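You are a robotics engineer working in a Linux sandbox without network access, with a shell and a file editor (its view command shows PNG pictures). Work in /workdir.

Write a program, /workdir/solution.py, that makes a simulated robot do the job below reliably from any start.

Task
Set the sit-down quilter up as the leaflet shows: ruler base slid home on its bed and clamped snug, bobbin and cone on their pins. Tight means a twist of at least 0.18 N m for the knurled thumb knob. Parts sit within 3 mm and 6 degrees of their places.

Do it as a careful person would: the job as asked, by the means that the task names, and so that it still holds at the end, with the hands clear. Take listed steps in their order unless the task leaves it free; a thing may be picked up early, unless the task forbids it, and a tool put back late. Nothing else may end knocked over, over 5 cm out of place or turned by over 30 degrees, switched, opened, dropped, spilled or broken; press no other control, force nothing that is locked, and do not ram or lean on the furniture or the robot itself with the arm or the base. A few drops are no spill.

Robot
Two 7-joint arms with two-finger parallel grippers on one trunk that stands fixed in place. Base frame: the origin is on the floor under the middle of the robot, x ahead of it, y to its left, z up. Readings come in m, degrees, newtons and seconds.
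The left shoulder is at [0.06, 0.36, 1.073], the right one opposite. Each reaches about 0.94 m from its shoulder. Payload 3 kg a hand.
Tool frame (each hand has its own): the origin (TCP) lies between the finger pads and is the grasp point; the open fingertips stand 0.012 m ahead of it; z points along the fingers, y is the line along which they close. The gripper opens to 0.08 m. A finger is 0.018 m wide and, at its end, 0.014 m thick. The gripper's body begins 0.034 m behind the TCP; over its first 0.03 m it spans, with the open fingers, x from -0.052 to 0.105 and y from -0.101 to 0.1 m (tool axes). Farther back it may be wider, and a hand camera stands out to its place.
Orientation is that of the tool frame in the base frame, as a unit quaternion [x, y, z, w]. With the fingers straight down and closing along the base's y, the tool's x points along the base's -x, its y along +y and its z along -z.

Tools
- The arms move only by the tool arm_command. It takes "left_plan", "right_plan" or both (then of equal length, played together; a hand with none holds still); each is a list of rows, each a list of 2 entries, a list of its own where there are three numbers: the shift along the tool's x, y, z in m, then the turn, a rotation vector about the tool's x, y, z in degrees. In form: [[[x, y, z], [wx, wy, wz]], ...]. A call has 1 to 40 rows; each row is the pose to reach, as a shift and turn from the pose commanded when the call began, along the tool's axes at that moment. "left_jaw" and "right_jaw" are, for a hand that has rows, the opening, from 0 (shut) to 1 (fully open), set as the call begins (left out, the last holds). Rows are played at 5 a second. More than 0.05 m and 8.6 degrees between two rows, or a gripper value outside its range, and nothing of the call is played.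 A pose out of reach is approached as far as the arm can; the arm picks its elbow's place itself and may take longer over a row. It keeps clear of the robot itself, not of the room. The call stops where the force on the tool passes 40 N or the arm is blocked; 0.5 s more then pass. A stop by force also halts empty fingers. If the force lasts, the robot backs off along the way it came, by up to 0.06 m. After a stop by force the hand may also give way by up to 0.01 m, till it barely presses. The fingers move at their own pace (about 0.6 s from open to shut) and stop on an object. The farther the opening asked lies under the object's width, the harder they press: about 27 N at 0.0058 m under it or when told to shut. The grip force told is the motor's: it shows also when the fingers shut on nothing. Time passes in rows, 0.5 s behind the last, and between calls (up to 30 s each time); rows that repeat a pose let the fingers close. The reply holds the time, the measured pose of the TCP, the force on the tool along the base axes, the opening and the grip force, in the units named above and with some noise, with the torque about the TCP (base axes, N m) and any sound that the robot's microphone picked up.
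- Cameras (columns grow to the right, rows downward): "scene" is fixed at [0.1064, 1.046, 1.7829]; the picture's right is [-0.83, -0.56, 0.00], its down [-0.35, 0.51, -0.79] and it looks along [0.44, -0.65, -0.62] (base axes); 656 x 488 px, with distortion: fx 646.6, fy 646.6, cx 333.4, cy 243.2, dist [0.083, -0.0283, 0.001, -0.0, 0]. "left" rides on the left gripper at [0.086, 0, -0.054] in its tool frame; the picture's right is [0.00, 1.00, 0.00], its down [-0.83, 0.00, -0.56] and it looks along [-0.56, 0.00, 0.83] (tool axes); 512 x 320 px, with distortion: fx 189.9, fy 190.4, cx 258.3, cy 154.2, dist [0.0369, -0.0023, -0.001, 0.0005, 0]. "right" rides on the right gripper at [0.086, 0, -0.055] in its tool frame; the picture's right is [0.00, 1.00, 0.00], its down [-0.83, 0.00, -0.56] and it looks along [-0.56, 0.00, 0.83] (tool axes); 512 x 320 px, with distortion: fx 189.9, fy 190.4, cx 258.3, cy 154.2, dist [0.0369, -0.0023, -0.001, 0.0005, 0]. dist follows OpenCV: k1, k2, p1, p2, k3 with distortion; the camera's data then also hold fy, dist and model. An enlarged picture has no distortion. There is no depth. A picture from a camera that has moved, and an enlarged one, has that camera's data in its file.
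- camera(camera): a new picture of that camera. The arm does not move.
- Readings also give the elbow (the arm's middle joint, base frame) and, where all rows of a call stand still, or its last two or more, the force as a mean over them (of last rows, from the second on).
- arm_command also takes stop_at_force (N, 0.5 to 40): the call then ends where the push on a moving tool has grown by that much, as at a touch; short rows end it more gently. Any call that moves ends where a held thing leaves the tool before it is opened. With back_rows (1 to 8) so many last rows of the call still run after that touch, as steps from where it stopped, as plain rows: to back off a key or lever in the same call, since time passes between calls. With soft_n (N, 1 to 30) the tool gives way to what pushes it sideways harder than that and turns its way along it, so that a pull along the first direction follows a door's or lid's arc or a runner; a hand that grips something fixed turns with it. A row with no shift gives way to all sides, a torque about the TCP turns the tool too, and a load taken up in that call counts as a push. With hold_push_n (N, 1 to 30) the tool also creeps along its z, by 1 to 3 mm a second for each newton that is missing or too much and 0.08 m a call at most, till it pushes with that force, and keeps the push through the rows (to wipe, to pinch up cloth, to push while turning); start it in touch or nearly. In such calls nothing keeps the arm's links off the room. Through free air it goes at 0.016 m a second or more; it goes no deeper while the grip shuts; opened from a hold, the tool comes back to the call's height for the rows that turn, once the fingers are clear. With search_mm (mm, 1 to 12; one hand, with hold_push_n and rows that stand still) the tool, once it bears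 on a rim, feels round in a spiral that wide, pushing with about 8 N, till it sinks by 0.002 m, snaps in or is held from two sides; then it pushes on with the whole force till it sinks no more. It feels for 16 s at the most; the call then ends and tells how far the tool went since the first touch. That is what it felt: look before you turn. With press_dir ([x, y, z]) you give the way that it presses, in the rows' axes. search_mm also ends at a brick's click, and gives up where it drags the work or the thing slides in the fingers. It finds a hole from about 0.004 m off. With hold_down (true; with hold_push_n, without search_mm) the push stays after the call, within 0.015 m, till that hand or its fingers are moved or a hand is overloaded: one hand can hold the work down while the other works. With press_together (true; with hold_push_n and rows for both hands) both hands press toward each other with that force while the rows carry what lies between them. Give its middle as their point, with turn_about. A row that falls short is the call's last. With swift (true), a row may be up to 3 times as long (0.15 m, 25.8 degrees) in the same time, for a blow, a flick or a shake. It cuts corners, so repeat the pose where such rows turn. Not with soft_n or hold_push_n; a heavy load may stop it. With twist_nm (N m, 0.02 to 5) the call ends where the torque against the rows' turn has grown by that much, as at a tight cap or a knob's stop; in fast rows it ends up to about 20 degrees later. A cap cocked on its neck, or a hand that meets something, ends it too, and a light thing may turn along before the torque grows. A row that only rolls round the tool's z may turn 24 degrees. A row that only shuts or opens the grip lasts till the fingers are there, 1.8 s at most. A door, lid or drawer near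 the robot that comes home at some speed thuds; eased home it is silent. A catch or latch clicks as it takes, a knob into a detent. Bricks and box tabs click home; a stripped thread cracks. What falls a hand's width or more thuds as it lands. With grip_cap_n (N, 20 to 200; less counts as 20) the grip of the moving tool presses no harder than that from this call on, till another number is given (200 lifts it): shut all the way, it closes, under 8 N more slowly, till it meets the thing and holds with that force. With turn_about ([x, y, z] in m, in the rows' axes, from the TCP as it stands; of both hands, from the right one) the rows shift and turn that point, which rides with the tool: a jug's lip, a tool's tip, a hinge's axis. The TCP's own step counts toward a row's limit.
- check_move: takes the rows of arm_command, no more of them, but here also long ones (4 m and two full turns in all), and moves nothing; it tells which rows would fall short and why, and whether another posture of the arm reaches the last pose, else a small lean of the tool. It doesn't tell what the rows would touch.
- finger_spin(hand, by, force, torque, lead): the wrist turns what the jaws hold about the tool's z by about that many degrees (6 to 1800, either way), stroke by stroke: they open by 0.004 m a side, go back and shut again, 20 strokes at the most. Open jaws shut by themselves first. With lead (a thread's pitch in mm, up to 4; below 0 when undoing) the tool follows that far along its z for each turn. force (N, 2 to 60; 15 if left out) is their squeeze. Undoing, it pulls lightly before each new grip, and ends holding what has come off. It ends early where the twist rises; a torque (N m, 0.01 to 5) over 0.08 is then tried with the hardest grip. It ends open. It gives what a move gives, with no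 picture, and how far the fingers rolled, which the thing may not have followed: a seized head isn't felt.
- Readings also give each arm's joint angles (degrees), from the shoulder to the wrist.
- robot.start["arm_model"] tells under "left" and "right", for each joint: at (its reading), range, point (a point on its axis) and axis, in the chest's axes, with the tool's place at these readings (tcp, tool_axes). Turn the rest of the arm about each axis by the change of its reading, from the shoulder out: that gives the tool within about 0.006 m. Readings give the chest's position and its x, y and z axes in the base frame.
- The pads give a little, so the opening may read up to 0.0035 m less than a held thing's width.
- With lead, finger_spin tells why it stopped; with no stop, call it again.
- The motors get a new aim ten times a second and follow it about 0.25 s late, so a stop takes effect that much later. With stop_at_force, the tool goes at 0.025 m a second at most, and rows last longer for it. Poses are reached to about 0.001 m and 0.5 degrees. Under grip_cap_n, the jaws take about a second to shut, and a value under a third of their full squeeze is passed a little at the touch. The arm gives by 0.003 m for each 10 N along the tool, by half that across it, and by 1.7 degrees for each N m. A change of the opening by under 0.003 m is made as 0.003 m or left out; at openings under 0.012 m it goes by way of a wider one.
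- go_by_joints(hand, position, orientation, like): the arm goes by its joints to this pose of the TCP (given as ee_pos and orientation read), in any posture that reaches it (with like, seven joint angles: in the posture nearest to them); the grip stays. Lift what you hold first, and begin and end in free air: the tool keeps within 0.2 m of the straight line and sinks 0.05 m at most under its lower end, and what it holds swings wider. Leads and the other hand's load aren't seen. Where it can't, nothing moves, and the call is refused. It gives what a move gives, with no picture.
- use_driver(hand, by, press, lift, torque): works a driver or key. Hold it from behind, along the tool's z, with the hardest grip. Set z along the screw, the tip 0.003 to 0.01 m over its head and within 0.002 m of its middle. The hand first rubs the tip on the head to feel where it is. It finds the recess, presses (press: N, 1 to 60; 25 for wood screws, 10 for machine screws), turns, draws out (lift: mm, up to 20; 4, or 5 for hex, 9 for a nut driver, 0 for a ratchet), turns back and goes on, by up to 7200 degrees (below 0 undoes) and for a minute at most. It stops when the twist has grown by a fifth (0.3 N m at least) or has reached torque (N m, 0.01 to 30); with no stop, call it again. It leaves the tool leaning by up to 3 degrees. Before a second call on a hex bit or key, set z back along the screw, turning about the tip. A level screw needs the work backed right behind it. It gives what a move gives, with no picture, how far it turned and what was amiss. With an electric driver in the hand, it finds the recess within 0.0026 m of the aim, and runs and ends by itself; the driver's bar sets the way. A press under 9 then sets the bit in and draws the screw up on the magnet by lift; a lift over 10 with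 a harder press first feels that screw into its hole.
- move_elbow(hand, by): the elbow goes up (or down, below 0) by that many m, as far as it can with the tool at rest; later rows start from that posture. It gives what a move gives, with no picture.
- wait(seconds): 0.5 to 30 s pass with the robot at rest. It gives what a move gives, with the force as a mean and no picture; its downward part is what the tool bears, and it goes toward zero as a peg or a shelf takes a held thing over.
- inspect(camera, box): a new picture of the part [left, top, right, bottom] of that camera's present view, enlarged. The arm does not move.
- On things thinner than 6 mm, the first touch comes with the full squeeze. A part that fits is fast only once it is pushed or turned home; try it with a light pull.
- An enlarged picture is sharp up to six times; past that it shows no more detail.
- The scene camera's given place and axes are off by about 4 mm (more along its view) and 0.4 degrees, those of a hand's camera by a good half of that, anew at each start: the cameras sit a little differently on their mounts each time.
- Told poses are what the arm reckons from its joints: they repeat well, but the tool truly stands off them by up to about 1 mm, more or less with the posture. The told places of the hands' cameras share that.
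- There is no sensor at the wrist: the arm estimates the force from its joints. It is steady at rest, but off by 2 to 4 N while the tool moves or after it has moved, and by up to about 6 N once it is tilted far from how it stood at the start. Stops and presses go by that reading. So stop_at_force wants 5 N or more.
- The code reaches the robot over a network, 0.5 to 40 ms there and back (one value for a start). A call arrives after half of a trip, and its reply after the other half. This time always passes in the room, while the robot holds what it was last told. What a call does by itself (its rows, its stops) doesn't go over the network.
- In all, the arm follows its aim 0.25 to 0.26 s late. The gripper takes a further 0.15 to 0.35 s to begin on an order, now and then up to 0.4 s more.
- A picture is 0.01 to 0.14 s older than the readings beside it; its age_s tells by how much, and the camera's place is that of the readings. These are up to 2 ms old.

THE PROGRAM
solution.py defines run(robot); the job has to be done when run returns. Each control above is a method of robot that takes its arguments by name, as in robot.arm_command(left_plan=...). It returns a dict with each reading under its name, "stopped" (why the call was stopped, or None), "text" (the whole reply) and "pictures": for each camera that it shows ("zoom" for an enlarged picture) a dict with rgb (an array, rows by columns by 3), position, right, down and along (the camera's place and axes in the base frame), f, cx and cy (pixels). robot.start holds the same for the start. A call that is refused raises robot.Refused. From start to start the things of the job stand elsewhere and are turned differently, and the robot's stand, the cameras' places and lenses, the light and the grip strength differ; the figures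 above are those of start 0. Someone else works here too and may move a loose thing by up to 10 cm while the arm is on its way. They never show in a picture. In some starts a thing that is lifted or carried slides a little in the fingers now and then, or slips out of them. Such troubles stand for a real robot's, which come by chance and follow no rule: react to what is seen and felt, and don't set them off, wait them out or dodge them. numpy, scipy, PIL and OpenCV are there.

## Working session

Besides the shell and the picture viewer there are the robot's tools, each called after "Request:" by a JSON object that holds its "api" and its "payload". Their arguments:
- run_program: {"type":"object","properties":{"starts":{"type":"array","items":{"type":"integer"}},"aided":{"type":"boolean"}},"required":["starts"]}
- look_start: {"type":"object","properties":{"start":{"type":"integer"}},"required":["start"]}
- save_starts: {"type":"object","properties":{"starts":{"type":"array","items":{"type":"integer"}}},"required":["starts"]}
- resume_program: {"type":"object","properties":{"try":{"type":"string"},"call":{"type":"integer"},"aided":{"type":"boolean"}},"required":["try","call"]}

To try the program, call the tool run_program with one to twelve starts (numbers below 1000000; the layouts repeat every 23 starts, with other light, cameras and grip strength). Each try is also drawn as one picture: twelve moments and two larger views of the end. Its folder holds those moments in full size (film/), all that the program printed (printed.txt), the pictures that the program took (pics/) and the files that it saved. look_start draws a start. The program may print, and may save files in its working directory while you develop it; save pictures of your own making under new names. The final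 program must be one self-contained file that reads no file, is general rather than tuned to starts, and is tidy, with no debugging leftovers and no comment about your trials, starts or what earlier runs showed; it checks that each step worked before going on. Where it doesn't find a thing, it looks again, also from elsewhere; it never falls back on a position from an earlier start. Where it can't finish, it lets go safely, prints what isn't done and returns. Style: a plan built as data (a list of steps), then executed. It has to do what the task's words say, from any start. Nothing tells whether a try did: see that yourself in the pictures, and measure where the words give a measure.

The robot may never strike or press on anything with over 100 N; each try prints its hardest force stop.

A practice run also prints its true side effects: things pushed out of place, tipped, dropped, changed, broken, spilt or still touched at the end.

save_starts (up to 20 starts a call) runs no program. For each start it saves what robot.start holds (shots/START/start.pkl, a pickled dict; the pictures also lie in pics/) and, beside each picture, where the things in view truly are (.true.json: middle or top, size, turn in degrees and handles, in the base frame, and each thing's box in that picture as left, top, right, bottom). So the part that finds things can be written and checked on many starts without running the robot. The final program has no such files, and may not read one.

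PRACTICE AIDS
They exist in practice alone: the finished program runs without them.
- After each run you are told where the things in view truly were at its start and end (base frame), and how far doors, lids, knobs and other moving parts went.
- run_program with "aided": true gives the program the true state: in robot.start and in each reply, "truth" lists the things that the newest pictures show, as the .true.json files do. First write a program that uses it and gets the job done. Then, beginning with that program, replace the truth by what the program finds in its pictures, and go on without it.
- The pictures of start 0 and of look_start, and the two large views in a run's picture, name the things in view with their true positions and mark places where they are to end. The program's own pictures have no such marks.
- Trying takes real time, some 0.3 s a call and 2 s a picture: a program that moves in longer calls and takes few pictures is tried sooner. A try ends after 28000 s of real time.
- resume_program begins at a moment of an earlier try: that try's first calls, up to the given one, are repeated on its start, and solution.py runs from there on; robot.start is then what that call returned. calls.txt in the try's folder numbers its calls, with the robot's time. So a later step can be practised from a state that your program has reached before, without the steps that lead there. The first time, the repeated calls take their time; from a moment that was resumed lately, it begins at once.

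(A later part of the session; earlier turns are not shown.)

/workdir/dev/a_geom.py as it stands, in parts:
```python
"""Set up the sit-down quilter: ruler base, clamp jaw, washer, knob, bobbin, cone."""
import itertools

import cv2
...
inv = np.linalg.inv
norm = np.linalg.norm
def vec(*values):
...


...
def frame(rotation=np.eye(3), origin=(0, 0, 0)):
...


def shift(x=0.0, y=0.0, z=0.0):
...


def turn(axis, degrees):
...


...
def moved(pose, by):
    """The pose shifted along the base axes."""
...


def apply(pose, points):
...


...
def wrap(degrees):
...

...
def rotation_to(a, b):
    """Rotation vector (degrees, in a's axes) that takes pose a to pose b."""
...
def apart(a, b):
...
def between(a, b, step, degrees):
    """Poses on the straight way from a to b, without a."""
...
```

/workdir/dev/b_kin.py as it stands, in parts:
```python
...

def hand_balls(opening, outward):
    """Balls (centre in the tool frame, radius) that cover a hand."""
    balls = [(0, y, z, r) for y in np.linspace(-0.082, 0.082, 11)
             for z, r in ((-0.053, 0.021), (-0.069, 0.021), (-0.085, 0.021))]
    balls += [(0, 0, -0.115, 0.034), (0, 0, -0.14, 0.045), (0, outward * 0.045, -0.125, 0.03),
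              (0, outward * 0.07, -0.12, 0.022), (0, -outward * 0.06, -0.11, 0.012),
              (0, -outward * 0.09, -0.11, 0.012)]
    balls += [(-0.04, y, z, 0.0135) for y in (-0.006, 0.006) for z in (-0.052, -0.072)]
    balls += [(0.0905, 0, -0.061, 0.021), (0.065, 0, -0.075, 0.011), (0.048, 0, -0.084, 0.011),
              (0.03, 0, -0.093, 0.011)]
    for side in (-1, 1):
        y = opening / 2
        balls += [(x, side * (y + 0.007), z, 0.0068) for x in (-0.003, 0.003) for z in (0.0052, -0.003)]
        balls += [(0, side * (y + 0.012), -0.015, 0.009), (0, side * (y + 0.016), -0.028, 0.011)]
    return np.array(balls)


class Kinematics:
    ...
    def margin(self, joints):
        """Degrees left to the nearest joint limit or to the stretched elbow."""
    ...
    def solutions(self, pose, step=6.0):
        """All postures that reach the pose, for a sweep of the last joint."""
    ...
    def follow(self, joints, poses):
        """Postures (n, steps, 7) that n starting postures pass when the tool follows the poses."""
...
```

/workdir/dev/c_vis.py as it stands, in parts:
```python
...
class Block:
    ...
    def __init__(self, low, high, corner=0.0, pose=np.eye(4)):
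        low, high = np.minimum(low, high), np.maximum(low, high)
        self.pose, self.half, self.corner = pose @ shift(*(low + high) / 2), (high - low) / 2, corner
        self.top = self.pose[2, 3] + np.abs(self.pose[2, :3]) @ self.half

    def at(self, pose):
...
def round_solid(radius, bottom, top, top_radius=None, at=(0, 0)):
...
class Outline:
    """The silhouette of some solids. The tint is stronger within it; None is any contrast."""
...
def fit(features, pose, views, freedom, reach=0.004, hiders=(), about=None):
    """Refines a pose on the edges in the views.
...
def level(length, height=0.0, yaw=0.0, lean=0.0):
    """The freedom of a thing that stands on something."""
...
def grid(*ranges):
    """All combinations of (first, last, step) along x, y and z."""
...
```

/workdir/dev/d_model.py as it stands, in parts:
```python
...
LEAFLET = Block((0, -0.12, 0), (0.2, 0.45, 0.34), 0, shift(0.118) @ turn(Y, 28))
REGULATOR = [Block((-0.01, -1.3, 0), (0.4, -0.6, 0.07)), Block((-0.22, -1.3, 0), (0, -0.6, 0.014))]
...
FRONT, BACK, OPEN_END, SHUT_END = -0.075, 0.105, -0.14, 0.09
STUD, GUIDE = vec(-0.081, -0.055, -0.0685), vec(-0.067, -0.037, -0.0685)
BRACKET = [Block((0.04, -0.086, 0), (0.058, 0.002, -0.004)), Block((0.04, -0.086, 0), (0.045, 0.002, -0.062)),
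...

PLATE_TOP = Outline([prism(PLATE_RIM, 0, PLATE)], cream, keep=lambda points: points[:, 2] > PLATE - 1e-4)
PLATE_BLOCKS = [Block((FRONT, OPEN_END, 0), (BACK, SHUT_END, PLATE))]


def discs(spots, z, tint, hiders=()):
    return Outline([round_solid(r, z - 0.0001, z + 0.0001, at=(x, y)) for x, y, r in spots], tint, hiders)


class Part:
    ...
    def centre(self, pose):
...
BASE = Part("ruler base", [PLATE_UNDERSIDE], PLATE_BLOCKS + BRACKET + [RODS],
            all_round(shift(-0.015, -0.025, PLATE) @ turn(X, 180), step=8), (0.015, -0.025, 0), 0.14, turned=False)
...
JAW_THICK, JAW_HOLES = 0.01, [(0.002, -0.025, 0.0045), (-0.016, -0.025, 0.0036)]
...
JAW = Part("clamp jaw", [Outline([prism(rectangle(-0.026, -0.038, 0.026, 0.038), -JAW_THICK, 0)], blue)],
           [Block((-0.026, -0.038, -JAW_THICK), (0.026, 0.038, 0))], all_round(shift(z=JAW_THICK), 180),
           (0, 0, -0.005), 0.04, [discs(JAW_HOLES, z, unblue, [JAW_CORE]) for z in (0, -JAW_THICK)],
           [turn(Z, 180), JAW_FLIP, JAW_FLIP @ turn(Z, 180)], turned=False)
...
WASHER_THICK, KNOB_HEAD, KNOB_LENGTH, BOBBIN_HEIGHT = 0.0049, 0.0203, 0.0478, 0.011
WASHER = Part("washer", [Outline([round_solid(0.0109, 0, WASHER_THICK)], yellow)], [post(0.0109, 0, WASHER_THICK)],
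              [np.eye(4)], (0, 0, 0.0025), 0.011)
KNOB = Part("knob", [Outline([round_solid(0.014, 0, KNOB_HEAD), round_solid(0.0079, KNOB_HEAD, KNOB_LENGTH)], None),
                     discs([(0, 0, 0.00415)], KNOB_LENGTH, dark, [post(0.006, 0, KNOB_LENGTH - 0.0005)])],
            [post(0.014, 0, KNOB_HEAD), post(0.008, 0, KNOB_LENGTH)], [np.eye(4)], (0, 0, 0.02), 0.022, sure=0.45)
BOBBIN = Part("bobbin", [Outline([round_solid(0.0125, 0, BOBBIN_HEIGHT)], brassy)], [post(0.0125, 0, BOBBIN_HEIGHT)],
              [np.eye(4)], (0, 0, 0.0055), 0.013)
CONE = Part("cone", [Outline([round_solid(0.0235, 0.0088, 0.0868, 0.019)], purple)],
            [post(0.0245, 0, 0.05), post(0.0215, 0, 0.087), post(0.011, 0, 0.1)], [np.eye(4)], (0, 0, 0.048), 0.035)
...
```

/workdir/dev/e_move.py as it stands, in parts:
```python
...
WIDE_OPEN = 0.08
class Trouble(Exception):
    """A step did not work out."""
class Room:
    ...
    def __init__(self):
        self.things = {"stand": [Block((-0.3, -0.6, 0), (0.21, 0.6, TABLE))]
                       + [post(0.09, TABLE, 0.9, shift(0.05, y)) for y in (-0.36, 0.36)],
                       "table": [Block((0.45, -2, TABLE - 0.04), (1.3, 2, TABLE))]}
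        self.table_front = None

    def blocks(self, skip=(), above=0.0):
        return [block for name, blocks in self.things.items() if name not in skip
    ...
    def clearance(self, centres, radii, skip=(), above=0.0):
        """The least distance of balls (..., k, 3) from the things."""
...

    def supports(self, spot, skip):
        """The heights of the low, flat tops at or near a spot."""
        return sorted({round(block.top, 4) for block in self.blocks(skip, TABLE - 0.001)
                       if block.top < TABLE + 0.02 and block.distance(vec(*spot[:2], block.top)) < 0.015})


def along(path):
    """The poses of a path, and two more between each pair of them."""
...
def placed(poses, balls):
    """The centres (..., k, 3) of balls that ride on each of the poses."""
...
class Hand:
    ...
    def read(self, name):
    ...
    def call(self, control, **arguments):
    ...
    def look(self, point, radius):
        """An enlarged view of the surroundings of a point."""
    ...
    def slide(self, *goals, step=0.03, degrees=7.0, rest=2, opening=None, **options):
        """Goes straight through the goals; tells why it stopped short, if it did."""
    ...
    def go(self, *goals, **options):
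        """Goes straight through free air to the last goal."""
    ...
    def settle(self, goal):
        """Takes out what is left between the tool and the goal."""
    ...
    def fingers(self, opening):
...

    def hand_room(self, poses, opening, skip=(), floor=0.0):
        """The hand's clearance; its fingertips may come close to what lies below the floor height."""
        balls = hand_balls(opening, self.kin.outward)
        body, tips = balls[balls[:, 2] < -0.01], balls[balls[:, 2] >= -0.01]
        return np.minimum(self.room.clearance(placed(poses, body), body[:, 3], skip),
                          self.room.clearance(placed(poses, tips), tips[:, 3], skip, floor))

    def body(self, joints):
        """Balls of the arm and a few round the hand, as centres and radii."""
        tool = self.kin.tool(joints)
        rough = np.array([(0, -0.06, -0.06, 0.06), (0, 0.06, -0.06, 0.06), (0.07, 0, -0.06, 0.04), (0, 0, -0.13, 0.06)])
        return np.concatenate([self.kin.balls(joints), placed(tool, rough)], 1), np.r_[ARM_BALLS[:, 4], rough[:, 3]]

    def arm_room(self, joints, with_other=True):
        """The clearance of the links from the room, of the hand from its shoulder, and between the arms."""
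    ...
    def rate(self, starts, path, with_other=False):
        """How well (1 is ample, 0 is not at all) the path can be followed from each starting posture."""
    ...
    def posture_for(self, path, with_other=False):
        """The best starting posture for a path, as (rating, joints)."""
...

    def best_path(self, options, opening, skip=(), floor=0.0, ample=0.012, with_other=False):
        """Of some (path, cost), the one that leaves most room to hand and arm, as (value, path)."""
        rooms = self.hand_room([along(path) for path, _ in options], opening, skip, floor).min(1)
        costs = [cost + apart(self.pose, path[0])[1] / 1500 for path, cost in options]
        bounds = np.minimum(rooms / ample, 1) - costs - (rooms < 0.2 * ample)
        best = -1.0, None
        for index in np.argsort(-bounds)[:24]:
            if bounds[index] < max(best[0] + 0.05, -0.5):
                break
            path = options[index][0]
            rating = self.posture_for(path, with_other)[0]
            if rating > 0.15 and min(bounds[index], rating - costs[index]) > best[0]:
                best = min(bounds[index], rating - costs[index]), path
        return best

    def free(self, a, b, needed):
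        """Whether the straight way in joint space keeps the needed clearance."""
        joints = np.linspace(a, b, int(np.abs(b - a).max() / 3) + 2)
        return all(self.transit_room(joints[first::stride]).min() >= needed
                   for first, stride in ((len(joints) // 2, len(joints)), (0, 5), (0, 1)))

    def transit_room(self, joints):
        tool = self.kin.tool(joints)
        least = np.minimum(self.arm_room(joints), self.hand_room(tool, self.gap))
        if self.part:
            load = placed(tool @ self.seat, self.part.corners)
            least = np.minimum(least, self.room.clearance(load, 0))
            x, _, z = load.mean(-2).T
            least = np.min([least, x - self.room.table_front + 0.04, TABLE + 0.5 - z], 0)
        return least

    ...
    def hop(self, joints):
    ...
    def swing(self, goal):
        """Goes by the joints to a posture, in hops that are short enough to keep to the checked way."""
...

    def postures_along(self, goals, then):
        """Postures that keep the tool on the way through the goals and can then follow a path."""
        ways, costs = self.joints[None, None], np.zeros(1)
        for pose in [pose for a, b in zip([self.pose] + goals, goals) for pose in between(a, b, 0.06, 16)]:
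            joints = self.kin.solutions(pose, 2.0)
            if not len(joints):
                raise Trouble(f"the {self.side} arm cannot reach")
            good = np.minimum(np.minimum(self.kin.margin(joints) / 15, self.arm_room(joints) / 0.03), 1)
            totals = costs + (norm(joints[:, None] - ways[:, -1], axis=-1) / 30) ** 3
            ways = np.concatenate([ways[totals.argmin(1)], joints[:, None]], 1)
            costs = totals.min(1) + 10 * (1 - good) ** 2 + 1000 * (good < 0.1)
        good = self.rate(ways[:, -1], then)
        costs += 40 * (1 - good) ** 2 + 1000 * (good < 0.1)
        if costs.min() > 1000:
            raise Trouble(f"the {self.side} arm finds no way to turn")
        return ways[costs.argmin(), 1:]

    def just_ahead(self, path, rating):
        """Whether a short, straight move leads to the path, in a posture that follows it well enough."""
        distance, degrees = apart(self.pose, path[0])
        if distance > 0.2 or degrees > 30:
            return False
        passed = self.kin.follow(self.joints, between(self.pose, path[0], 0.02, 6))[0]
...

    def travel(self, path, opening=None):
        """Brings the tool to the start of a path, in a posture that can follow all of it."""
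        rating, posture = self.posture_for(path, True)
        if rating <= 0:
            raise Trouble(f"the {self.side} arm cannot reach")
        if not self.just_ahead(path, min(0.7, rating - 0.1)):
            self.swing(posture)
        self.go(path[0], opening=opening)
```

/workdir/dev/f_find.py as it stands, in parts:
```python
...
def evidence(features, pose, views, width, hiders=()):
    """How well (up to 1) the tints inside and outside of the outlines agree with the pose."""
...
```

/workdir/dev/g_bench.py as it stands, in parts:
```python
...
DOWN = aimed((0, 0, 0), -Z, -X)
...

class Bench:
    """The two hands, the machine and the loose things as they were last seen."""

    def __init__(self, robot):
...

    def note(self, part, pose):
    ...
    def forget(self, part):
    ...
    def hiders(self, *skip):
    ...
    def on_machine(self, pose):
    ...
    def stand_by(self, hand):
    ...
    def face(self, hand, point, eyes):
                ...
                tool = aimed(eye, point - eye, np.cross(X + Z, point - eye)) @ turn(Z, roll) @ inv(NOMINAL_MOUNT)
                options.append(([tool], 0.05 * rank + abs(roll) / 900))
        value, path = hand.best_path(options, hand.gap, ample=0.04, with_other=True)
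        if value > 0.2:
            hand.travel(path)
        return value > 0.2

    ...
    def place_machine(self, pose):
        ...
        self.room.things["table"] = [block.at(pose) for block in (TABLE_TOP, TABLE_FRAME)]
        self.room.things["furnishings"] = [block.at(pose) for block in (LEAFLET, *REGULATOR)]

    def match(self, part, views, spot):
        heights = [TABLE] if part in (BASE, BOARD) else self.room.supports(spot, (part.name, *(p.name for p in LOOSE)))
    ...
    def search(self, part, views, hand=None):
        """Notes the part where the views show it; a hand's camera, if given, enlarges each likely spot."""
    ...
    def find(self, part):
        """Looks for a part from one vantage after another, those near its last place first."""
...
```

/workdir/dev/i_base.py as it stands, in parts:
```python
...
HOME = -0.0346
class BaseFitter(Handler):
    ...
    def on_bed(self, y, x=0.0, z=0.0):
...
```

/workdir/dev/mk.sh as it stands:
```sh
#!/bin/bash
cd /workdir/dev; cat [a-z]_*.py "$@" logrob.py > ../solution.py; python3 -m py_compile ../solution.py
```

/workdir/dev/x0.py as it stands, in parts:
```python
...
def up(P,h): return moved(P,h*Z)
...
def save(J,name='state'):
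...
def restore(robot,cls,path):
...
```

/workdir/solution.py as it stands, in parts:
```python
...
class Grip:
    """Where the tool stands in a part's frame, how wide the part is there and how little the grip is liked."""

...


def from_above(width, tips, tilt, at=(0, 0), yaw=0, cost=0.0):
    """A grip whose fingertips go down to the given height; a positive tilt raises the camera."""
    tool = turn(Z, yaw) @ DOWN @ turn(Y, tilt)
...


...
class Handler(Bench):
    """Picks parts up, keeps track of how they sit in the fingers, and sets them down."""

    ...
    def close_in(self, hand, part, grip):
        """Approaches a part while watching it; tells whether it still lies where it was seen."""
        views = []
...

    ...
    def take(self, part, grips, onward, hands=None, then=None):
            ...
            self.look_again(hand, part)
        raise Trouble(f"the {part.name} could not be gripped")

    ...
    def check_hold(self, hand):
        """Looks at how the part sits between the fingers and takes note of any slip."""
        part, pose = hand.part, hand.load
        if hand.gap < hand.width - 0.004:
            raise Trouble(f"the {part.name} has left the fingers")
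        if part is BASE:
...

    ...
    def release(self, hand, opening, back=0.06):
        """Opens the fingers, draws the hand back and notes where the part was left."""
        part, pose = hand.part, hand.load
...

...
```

View /workdir/pics/a.png

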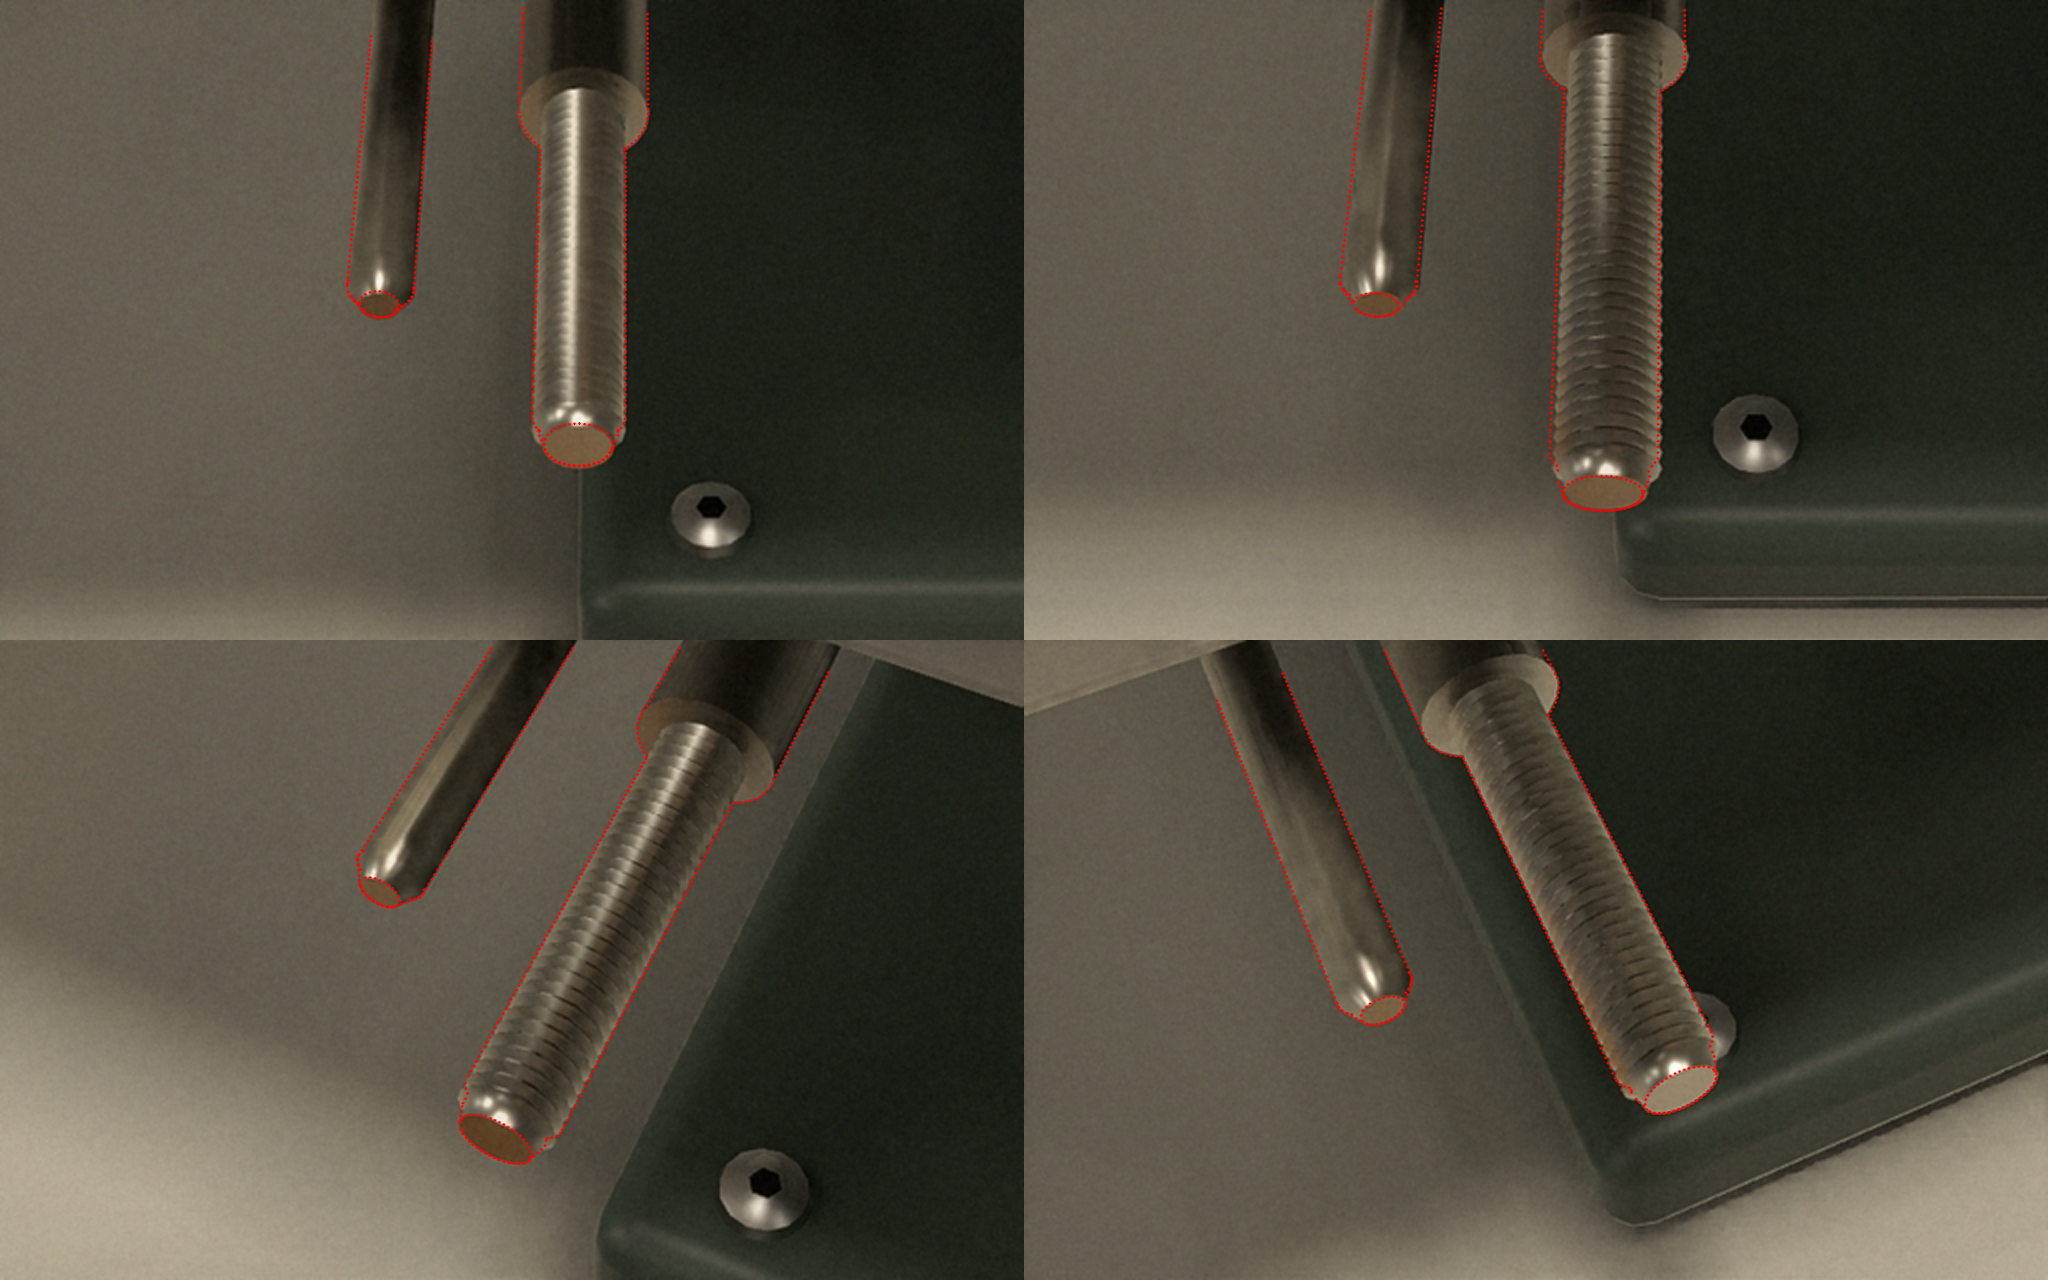

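```bash
cd /workdir/dev
python3 - <<'E'
import re
p='/workdir/dev/b_kin.py'; s=open(p).read()
s=s.replace('def hand_balls(opening, outward):','def hand_balls(opening):')
s=s.replace('''    balls += [(0, 0, -0.115, 0.034), (0, 0, -0.14, 0.045), (0, outward * 0.045, -0.125, 0.03),
              (0, outward * 0.07, -0.12, 0.022), (0, -outward * 0.06, -0.11, 0.012),
              (0, -outward * 0.09, -0.11, 0.012)]
''','''    balls += [(0, 0, -0.115, 0.034), (0, 0, -0.14, 0.045)]
''')
s=s.replace('''        y = opening / 2
        balls += [(x, side''','''        y = opening / 2
        balls += [(0, side * 0.045, -0.125, 0.03), (0, side * 0.07, -0.12, 0.022), (0, side * 0.09, -0.11, 0.012)]
        balls += [(x, side''')
open(p,'w').write(s)

p='/workdir/dev/a_geom.py'; s=open(p).read()
s+='''

def swept(a, b, points, long_way):
    """Poses that pass through the points while they turn about the vertical and lean over from a to b."""
    x, y, z, w = Rotation.from_matrix(b[:3, :3] @ a[:3, :3].T).as_quat()
    yaw = wrap(2 * np.degrees(np.arctan2(z, w)))
    yaw -= 360 * np.sign(yaw) * long_way
    lean = rotation_to(a, turn(Z, -yaw) @ b)
    lengths = np.r_[0, np.cumsum(norm(np.diff(points, axis=0), axis=1) + 1e-9)]
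    shares = np.linspace(0, 1, int(max(lengths[-1] / 0.05, np.hypot(yaw, norm(lean)) / 15)) + 2)
    return [frame((turn(Z, k * yaw) @ a @ turn(lean, k))[:3, :3],
                  [np.interp(k * lengths[-1], lengths, axis) for axis in np.transpose(points)]) for k in shares]
'''
open(p,'w').write(s)

p='/workdir/dev/e_move.py'; s=open(p).read()
s=s.replace('''        self.table_front = None

    def blocks''','''        self.table_front, self.detours = None, []

    def blocks''')
s=s.replace('''    def supports(self, spot, skip):''','''    def hand_room(self, poses, opening, skip=(), floor=None):
        """A hand's clearance; its fingertips may come close to a floor of the given height."""
        balls = hand_balls(opening)
        body, tips = balls[balls[:, 2] < -0.01], balls[balls[:, 2] >= -0.01]
        least = np.minimum(self.clearance(placed(poses, body), body[:, 3], skip),
                           self.clearance(placed(poses, tips), tips[:, 3], skip, floor + 0.006 if floor else 0))
        corners = np.array([(x, y, 0.012) for x in (-0.009, 0.009) for y in (-opening / 2 - 0.014, opening / 2 + 0.014)])
        return np.where(placed(poses, corners)[..., 2].min(-1) > (floor or 0), least, -1)

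    def ways(self, a, b, opening, load, skip):
        """The lowest clear ways for a hand with a load, one for each sense of turning, as lists of poses."""
        def room(poses):
            return min(self.hand_room(poses, opening, skip).min(), self.clearance(placed(poses, load), 0, skip).min())

        needed = min(0.02, 0.85 * room([a, b]) - 0.001)
        tracks = [[vec(*point[:2], max(a[2, 3], b[2, 3]) + rise) for point in (a[:3, 3], *detour, b[:3, 3])]
                  for detour in [[]] + self.detours + [detour[::-1] for detour in self.detours]
                  for rise in (0, 0.025, 0.05, 0.09, 0.14, 0.22, 0.32)]
        tracks.sort(key=lambda points: norm(np.diff(points, axis=0), axis=1).sum() + 3 * points[0][2])
        for long_way in (False, True):
            for points in tracks:
                across = swept(a, b, points, long_way)
                way = [a, *between(a, across[0], 0.06, 90)[:-1], *across, *between(across[-1], b, 0.06, 90)]
                if room(way[1::3]) >= needed and room(along(way)) >= needed:
                    yield way
                    break

    def supports(self, spot, skip):''')
a=s.index('    def hand_room(self, poses, opening, skip=(), floor=0.0):'); b=s.index('    def body(self, joints):')
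s=s[:a]+s[b:]
a=s.index('    def best_path('); b=s.index('    def free(self, a, b, needed):')
s=s[:a]+'''    def best_pose(self, options):
        """Of some (pose, cost), the one that leaves most room to hand and arm, or None."""
        rooms = self.room.hand_room([pose for pose, _ in options], self.gap)
        costs = [cost + apart(self.pose, pose)[1] / 1500 for pose, cost in options]
        bounds = np.minimum(rooms / 0.04, 1) - costs - (rooms < 0.012)
        best = 0.2, None
        for index in np.argsort(-bounds)[:24]:
            if bounds[index] > best[0] + 0.05:
                value = min(bounds[index], self.posture_for([options[index][0]], True)[0] - costs[index])
                best = max(best, (value, options[index][0]), key=lambda choice: choice[0])
        return best[1]

'''+s[b:]
s=s.replace("self.hand_room(tool, self.gap))","self.room.hand_room(tool, self.gap))")
a=s.index('    def postures_along('); b=s.index('    def just_ahead(')
s=s[:a]+'''    def postures_along(self, way, then, before=None):
        """Postures that keep the tool on a way and can then follow a path, or None.

        They begin at the present posture or, to plan ahead, at any from which the path before can be followed.
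        """
        def toll(good, weight):
            return weight * (1 - good) ** 2 + 1000 * (good < 0.12)

        ways, costs = self.joints[None, None], np.zeros(1)
        if before:
            starts = self.kin.solutions(before[0], 4.0)
            ways = np.stack([starts, self.kin.follow(starts, along(before))[:, -1]], 1)
            costs = toll(self.rate(starts, before), 40)
        for pose in way:
            joints = self.kin.solutions(pose, 2.5)
            if not len(joints) or costs.min() > 1000:
                return None
            good = np.minimum(np.minimum(self.kin.margin(joints) / 15, self.arm_room(joints, not before) / 0.03), 1)
            steps = norm(joints[:, None] - ways[:, -1], axis=-1)
            totals = costs + (steps / 30) ** 3 + 1000 * (steps > 75)
            ways = np.concatenate([ways[totals.argmin(1)], joints[:, None]], 1)
            costs = totals.min(1) + toll(good, 10)
        costs += toll(self.rate(ways[:, -1], then), 40)
        return ways[costs.argmin()] if costs.min() < 1000 else None

    def hop_along(self, postures):
        for joints in postures[1:]:
            if np.abs(joints - self.joints).max() > 1:
                self.hop(joints)

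    def carry(self, path):
        """Brings what the hand holds to the start of a path, low over the table if the arm can."""
        for way in self.room.ways(self.aim, path[0], self.gap, apply(self.seat, self.part.corners), ()):
            postures = self.postures_along(way[1:], path)
            if postures is not None:
                self.hop_along(postures)
                return self.go(path[0])
        return self.travel(path)

'''+s[b:]
s=s.replace('''    def travel(self, path, opening=None):
        """Brings the tool to the start of a path, in a posture that can follow all of it."""
        rating, posture = self.posture_for(path, True)
        if rating <= 0:
            raise Trouble(f"the {self.side} arm cannot reach")
        if not self.just_ahead(path, min(0.7, rating - 0.1)):
            self.swing(posture)
        self.go(path[0], opening=opening)''','''    def travel(self, path, opening=None, posture=None):
        """Brings the tool to the start of a path, in the given posture or in one that can follow all of it."""
        if posture is None:
            rating, posture = self.posture_for(path, True)
            if rating <= 0:
                raise Trouble(f"the {self.side} arm cannot reach")
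            if self.just_ahead(path, min(0.7, rating - 0.1)):
                posture = None
        if posture is not None:
            self.swing(posture)
        self.go(path[0], opening=opening)''')
open(p,'w').write(s)

p='/workdir/dev/g_bench.py'; s=open(p).read()
s=s.replace('''options.append(([tool], 0.05 * rank + abs(roll) / 900))
        value, path = hand.best_path(options, hand.gap, ample=0.04, with_other=True)
        if value > 0.2:
            hand.travel(path)
        return value > 0.2''','''options.append((tool, 0.05 * rank + abs(roll) / 900))
        tool = hand.best_pose(options)
        if tool is not None:
            hand.travel([tool])
        return tool is not None''')
s=s.replace('''        self.room.things["furnishings"] = [block.at(pose) for block in (LEAFLET, *REGULATOR)]
''','''        self.room.things["furnishings"] = [block.at(pose) for block in (LEAFLET, *REGULATOR)]
        self.room.detours = [list(apply(pose, points)) for points in DETOURS]
''')
s=s.replace('''

class Bench:''','''
# Ways round the ends of the machine.
DETOURS = [[(0.08, -0.52, 0), (-0.15, -0.52, 0)], [(0.04, 0.19, 0), (-0.18, 0.17, 0)], [(-0.19, -0.1, 0)]]


class Bench:''')
open(p,'w').write(s)

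p='/workdir/dev/d_model.py'; s=open(p).read()
s=s.replace("STUD, GUIDE = vec(-0.081, -0.055, -0.0685), vec(-0.067, -0.037, -0.0685)","STUD, GUIDE = vec(-0.0808, -0.0552, -0.068), vec(-0.065, -0.0372, -0.068)")
s=s.replace('''
PLATE_TOP =''','''PLATE_TOP =''')
s=s.replace('''

def discs(''','''

def rod(tip, radius, start, end, end_radius=None):
    """A round solid along x, from start to end behind a rod's tip."""
    return round_solid(radius, start, end, end_radius)[..., [2, 0, 1]] + tip


ROD_ENDS = [Outline([rod(STUD, 0.0029, 0, 0.0015, 0.0034), rod(STUD, 0.004, 0.003, 0.04), rod(STUD, 0.0061, 0.04, 0.05),
                     rod(GUIDE, 0.0017, 0, 0.002, 0.003), rod(GUIDE, 0.003, 0.002, 0.04)], None, PLATE_BLOCKS,
                    lambda points: points[:, 0] < -0.034),
            Outline([rod(STUD, 0.0029, 0, 0.0001), rod(GUIDE, 0.0017, 0, 0.0001)], None, PLATE_BLOCKS)]


def discs(''')
open(p,'w').write(s)

p='/workdir/dev/a_geom.py'; s=open(p).read()
s=s.replace("import itertools\n","import heapq\nimport itertools\n"); open(p,'w').write(s)
E
cat > h_handle.py <<'E'


# ---------------------------------------------------------------- taking and setting down

class Grip:
    """Where the tool stands in a part's frame, how wide the part is there and how little the grip is liked."""

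    def __init__(self, pose, width, cost=0.0):
        self.pose, self.width, self.cost = pose, width, cost
        self.opening = min(max(width + 0.018, 0.036), WIDE_OPEN)


def from_above(width, tips, tilt, at=(0, 0), yaw=0, cost=0.0):
    """A grip whose fingertips go down to the given height; a positive tilt raises the camera."""
    tool = turn(Z, yaw) @ DOWN @ turn(Y, tilt)
    anchor = apply(tool, (-0.006 * np.sin(np.radians(2 * tilt)), 0, 0.012))
    lowest = apply(tool, [(x, 0, 0.012) for x in (-0.009, 0.009)])[:, 2].min()
    return Grip(moved(tool, (at[0] - anchor[0], at[1] - anchor[1], tips - lowest)), width, cost + abs(tilt) / 200)


def across(width, height, tilt, short=0.003, cost=0.0):
    """A grip on a turned part at a height of its axis, with the TCP short of the axis."""
    return Grip(shift(z=height) @ DOWN @ turn(Y, tilt) @ shift(z=-short), width, cost)


class Goal:
    """A pose for a part, the way back from it to where its approach begins, and the things it is fitted to."""

    def __init__(self, pose, lead=0.03 * Z, skip=(), cost=0.0):
        self.pose, self.lead, self.skip, self.cost = pose, lead, skip, cost

    def path(self, grip_pose):
        at = self.pose @ grip_pose
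        return [moved(at, self.lead), at, at @ shift(z=-0.04)]


TILTS = (0, 15, -15, 30, -28, 45, 60)
CARRY_GRIPS = {
    BOBBIN: [from_above(0.025, 0.0012, tilt) for tilt in TILTS],
    WASHER: [from_above(0.0218, 0.0008, tilt) for tilt in TILTS[:5]],
    KNOB: [from_above(0.0158, KNOB_HEAD + 0.008, tilt) for tilt in TILTS] + [
        across(0.0158, 0.037, 70, 0.002), across(0.028, 0.01, 90), across(0.028, 0.01, -90)],
    CONE: [from_above(0.0216, 0.0885, tilt) for tilt in TILTS],
    JAW: [from_above(0.052, 0.0012 - JAW_THICK, tilt, (0, y), yaw, abs(y) * 5)
          for tilt in TILTS[:6] for yaw in (90, -90) for y in (0, -0.02, 0.02)]}
PARKING_RIGHT = grid((-0.2, -0.02, 0.03), (-0.555, -0.46, 0.03), (0, 0, 1))
PARKING_LEFT = grid((-0.17, -0.11, 0.03), (0.16, 0.33, 0.04), (0, 0, 1))


def spins(part, pose):
    """The poses in which a part looks the same."""
    return [pose @ turn(Z, yaw) for yaw in range(0, 360, 15)] if part.turned else [pose]


def underside(part, pose):
    return min(block.at(pose).bottom for block in part.blocks)


class Handler(Bench):
    """Picks parts up, keeps track of how they sit in the fingers, and sets them down."""

    def roomy(self, paths, costs, opening, skip, floor):
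        """Those of the paths that leave the hand room, as (cost, path)."""
        rooms = self.room.hand_room([path[1] for path in paths], opening, skip, floor)
        kept = np.flatnonzero(rooms > 0.003)
        if len(kept):
            rooms[kept] = self.room.hand_room([along(paths[i]) for i in kept], opening, skip, floor).min(1)
        return [(cost + max(1 - room / 0.014, 0), path) for path, cost, room in zip(paths, costs, rooms) if room > 0.003]

    def pick_paths(self, part, grip):
        paths = []
        for pose in spins(part, self.poses[part]):
            at = pose @ grip.pose
            lifted = moved(at, 0.015 * Z)
            paths.append([at @ shift(z=-0.075), at, lifted, lifted @ shift(z=-0.025)])
        return self.roomy(paths, [0] * len(paths), grip.opening, (part.name, "risers"), underside(part, self.poses[part]))

    def put_paths(self, part, grip, goals):
        found = []
        for goal in goals:
            paths = [Goal(pose, goal.lead).path(grip.pose) for pose in spins(part, goal.pose)]
            floor = underside(part, goal.pose) if goal.lead[2] > 0 else None
            found += self.roomy(paths, [goal.cost] * len(paths), grip.width + 0.012, (part.name, *goal.skip), floor)
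        return found

    def plan(self, part, grips, goals, hands=None):
        """The hand, grip, first posture and paths of the cheapest way to bring a part to a goal, or None."""
        queue, tolls, tries = [], {}, 0
        for grip in grips:
            picks = self.pick_paths(part, grip)
            puts = self.put_paths(part, grip, goals) if picks else []
            for (pick_cost, pick), (put_cost, put), hand in itertools.product(picks, puts, hands or self.hands):
                turning = np.arccos(np.clip((np.sum(pick[1][:3, :3] * put[1][:3, :3]) - 1) / 2, -1, 1))
                reach = sum(abs(path[1][1, 3] - hand.kin.shoulder[1, 3]) for path in (pick, put))
                queue.append((grip.cost + pick_cost + put_cost + turning / 9 + reach / 4, len(queue), 0, hand, grip, pick, put))
        heapq.heapify(queue)
        while queue and tries < 16:
            cost, number, checked, hand, grip, pick, put = heapq.heappop(queue)
            if checked < 2:
                path = (pick, put)[checked]
                if (hand, id(path)) not in tolls:
                    tolls[hand, id(path)] = 1 - hand.posture_for(path)[0]
                if tolls[hand, id(path)] < 0.8:
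                    heapq.heappush(queue, (cost + tolls[hand, id(path)], number, checked + 1, hand, grip, pick, put))
                continue
            tries += 1
            for way in self.room.ways(pick[-1], put[0], grip.width, apply(inv(grip.pose), part.corners), (part.name,)):
                postures = hand.postures_along(way[1:], put, pick)
                if postures is not None:
                    print("plan", part.name, hand.side, round(cost, 2), tries, len(way), pick[1][:3, 2], pick[1][:3, 0], put[1][:3, 2], put[1][:3, 0])
                    return hand, grip, postures[0], pick, put
        return None

    def close_in(self, hand, part, grip):
        """Approaches a part while watching it; tells whether it still lies where it was seen."""
        views = []
        for back in (0.075, 0.03):
            pose = self.poses[part]
            hand.go(pose @ grip.pose @ shift(z=-back), step=0.02)
            views.append(hand.look(part.centre(pose), 1.3 * part.radius + 0.012))
            pose, share = fit(part.features, pose, views, level(0.006, 0.001, 4), 0.006, self.hiders(part.name))
            certainty = evidence(part.features, pose, views[-1:], 0.0015, self.hiders(part.name))
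            print("  close", part.name, round(share, 2), round(certainty, 2), pose[:3, 3] - self.poses[part][:3, 3])
            if share < 0.35 or certainty < 0.35:
                return False
            upright = part.turned and abs(pose[2, 2]) > 0.9
            self.note(part, frame(self.poses[part][:3, :3], pose[:3, 3]) if upright else pose)
        return True

    def look_again(self, hand, part):
        self.forget(part)
        if not self.search(part, [hand.look(part.centre(self.poses[part]), part.radius + 0.11)], hand):
            self.find(part)

    def pick(self, hand, part, grip, path, posture=None):
        """Picks a part up; if it is not where it was seen, finds it again and says no."""
        self.note(part, path[1] @ inv(grip.pose))
        self.stand_by(hand.other)
        hand.travel(path, grip.opening, posture)
        if self.close_in(hand, part, grip) and self.grasp(hand, part, grip):
            miss = hand.aim[:3, 3] - path[1][:3, 3]
            hand.go(*[moved(pose, miss) for pose in path[2:]], step=0.008)
            self.check_hold(hand)
            return True
        hand.go(path[0], opening=grip.opening)
        self.look_again(hand, part)
        return False

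    def fetch(self, part, grips, goals, hands=None):
        """Brings a part to where its approach to a goal begins. Gives the hand and the goal's pose, or None."""
        for _ in range(4):
            move = self.plan(part, grips, goals, hands)
            if not move:
                return None
            hand, grip, posture, pick, put = move
            if self.pick(hand, part, grip, pick, posture):
                hand.carry(put)
                self.check_hold(hand)
                return hand, put[1] @ inv(grip.pose)
        raise Trouble(f"the {part.name} could not be gripped")

    def grasp(self, hand, part, grip):
        goal = self.poses[part] @ grip.pose
        if hand.slide(goal, step=0.008, stop_at_force=12):
            return False
        hand.settle(goal)
        hand.fingers(0)
        if not -0.004 < hand.gap - grip.width < 0.0015:
            hand.fingers(grip.opening)
            return False
        seat = inv(hand.pose) @ self.poses[part]
        hand.part, hand.width, hand.seat = part, hand.gap, moved(seat, Y * (inv(grip.pose)[1, 3] - seat[1, 3]))
        self.forget(part)
        return True

    def check_hold(self, hand):
        """Looks at how the part sits between the fingers and takes note of any slip."""
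        part, pose = hand.part, hand.load
        if hand.gap < hand.width - 0.004:
            raise Trouble(f"the {part.name} has left the fingers")
        if part is BASE:
            return
        view = hand.look(part.centre(pose), 1.3 * part.radius + 0.008)
        features, tool = part.features + part.marks, hand.pose
        kept, share = fit(features, pose, [view], vec(0.0002, 0.0002, 0.0002, 0.2, 0.2, 0.2), 0.001, about=tool)
        slid, slid_share = fit(features, pose, [view], vec(0.002, 0.0003, 0.002, 0.5, 4, 0.5), 0.005, about=tool)
        print("  hold", part.name, *[f"{s:.2f} {apply(inv(tool), part.centre(p)) * 1000 - part.centre(hand.seat) * 1000} {np.round(rotation_to(hand.seat, inv(tool) @ p) @ hand.seat[:3, :3].T, 1)}"
                                     for s, p in ((share, kept), (slid_share, slid))])
        hand.seat = inv(tool) @ (slid if slid_share > share + 0.15 else kept)

    def release(self, hand, back=0.04):
        """Opens the fingers, draws the hand back and notes where the part was left."""
        part, pose = hand.part, hand.load
        hand.fingers(hand.width + 0.012)
        hand.part = None
        self.note(part, pose)
        hand.go(hand.aim @ shift(z=-back), step=0.012)

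    def put_down(self, hand, pose):
        """Lowers the held part on to its support and lets it go."""
        goal = pose @ inv(hand.seat)
        hand.go(moved(goal, 0.008 * Z), step=0.012)
        hand.slide(moved(goal, -0.0006 * Z), step=0.002, stop_at_force=8)
        self.release(hand)

    def free_spots(self, part, spots, rests):
        """Goals at those of the spots that are clearest of other things."""
        points = apply(self.machine, spots)
        room = self.room.clearance(points[:, None] + 0.01 * Z, part.radius, (part.name, "table"))
        costs = 5 * np.maximum(0.08 - room, 0) + 0.3 * norm(points - self.poses[part][:3, 3], axis=1)
        return [Goal(frame(self.machine[:3, :3], points[i]) @ rest, cost=costs[i])
                for i in np.argsort(costs)[:3] if room[i] > 0.01 for rest in rests]

    def park(self, part, spots, rests):
        """Sets a part down out of the way, in one of the given rests."""
        fetched = self.fetch(part, CARRY_GRIPS[part], self.free_spots(part, spots, rests))
        if not fetched:
            raise Trouble(f"no hand can move the {part.name}")
        self.put_down(*fetched)
        return fetched[0]
E
python3 - <<'E'
p='/workdir/dev/c_vis.py'; s=open(p).read()
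s=s.replace('''        self.top = self.pose[2, 3] + np.abs(self.pose[2, :3]) @ self.half
''','''        up = np.abs(self.pose[2, :3])
        extent = up @ (self.half - (corner, corner, 0)) + corner * norm(up[:2])
        self.bottom, self.top = self.pose[2, 3] - extent, self.pose[2, 3] + extent
''')
open(p,'w').write(s)
E
cat > e14.py <<'E'
LYING=shift(-0.02,0,0.014)@turn(Y,90)
def run(robot):
    J=restore(robot,BaseFitter,'019_start0/state'); L,R=J.left,J.right
    J.place_machine(J.machine@shift(0,0.0024,0)); J.note(BASE,J.on_bed(HOME))
    h=J.park(KNOB,PARKING_LEFT,[turn(Z,a)@LYING for a in (0,-30,30)])
    for i in range(3):
        v=h.look(KNOB.centre(J.poses[KNOB]),0.04); p,s=fit(KNOB.features,J.poses[KNOB],[v],level(0.01,0,10),0.006); print('lying',s,J.on_machine(p)[:3,3],p[:3,2]); h.call('wait',seconds=10)
    save(J)
E
./mk.sh x0.py e14.py; tail -2 ../runs/019_start0/calls.txt
```

```text
126 159.2 s inspect
127 159.3 s inspect
```

Request:
{"api": "resume_program", "payload": {"try": "runs/019_start0", "call": 127}}

```text
start 0: the program ran to its end; ended at 238 s after 41 calls; force stops 0; side effects: none; picture: runs/020_start0/film.png
truly, at the start (base frame, m): slotted ruler base middle [0.759, 0.491, 0.783], turned 82.0 degrees; clamp jaw middle [0.649, 0.255, 0.761], turned -62.0 degrees; thrust washer middle [0.68, 0.195, 0.758], turned -62.0 degrees; brass bobbin middle [0.618, 0.018, 0.745], turned -83.0 degrees; quilting thread cone middle [0.682, -0.239, 0.79], turned 164.0 degrees; knurled thumb knob middle [0.704, 0.149, 0.772], turned -62.0 degrees
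truly, at the end (base frame, m): slotted ruler base middle [0.843, 0.149, 0.842], turned -90.0 degrees; clamp jaw middle [0.649, 0.255, 0.761], turned -62.0 degrees; thrust washer middle [0.68, 0.195, 0.758], turned -62.0 degrees; brass bobbin middle [0.618, 0.018, 0.745], turned -83.0 degrees; quilting thread cone middle [0.682, -0.239, 0.79], turned 164.0 degrees; knurled thumb knob middle [0.724, 0.411, 0.754], turned -90.0 degrees; small ribbed board middle [0.675, 0.206, 0.75], turned -62.0 degrees; leaflet middle [1.07, 0.375, 0.873], turned -82.0 degrees; black plug middle [0.658, -0.542, 0.747], turned 90.0 degrees; black plug middle [0.658, -0.458, 0.747], turned 90.0 degrees
cpu 2 SAVED state at call 41
```

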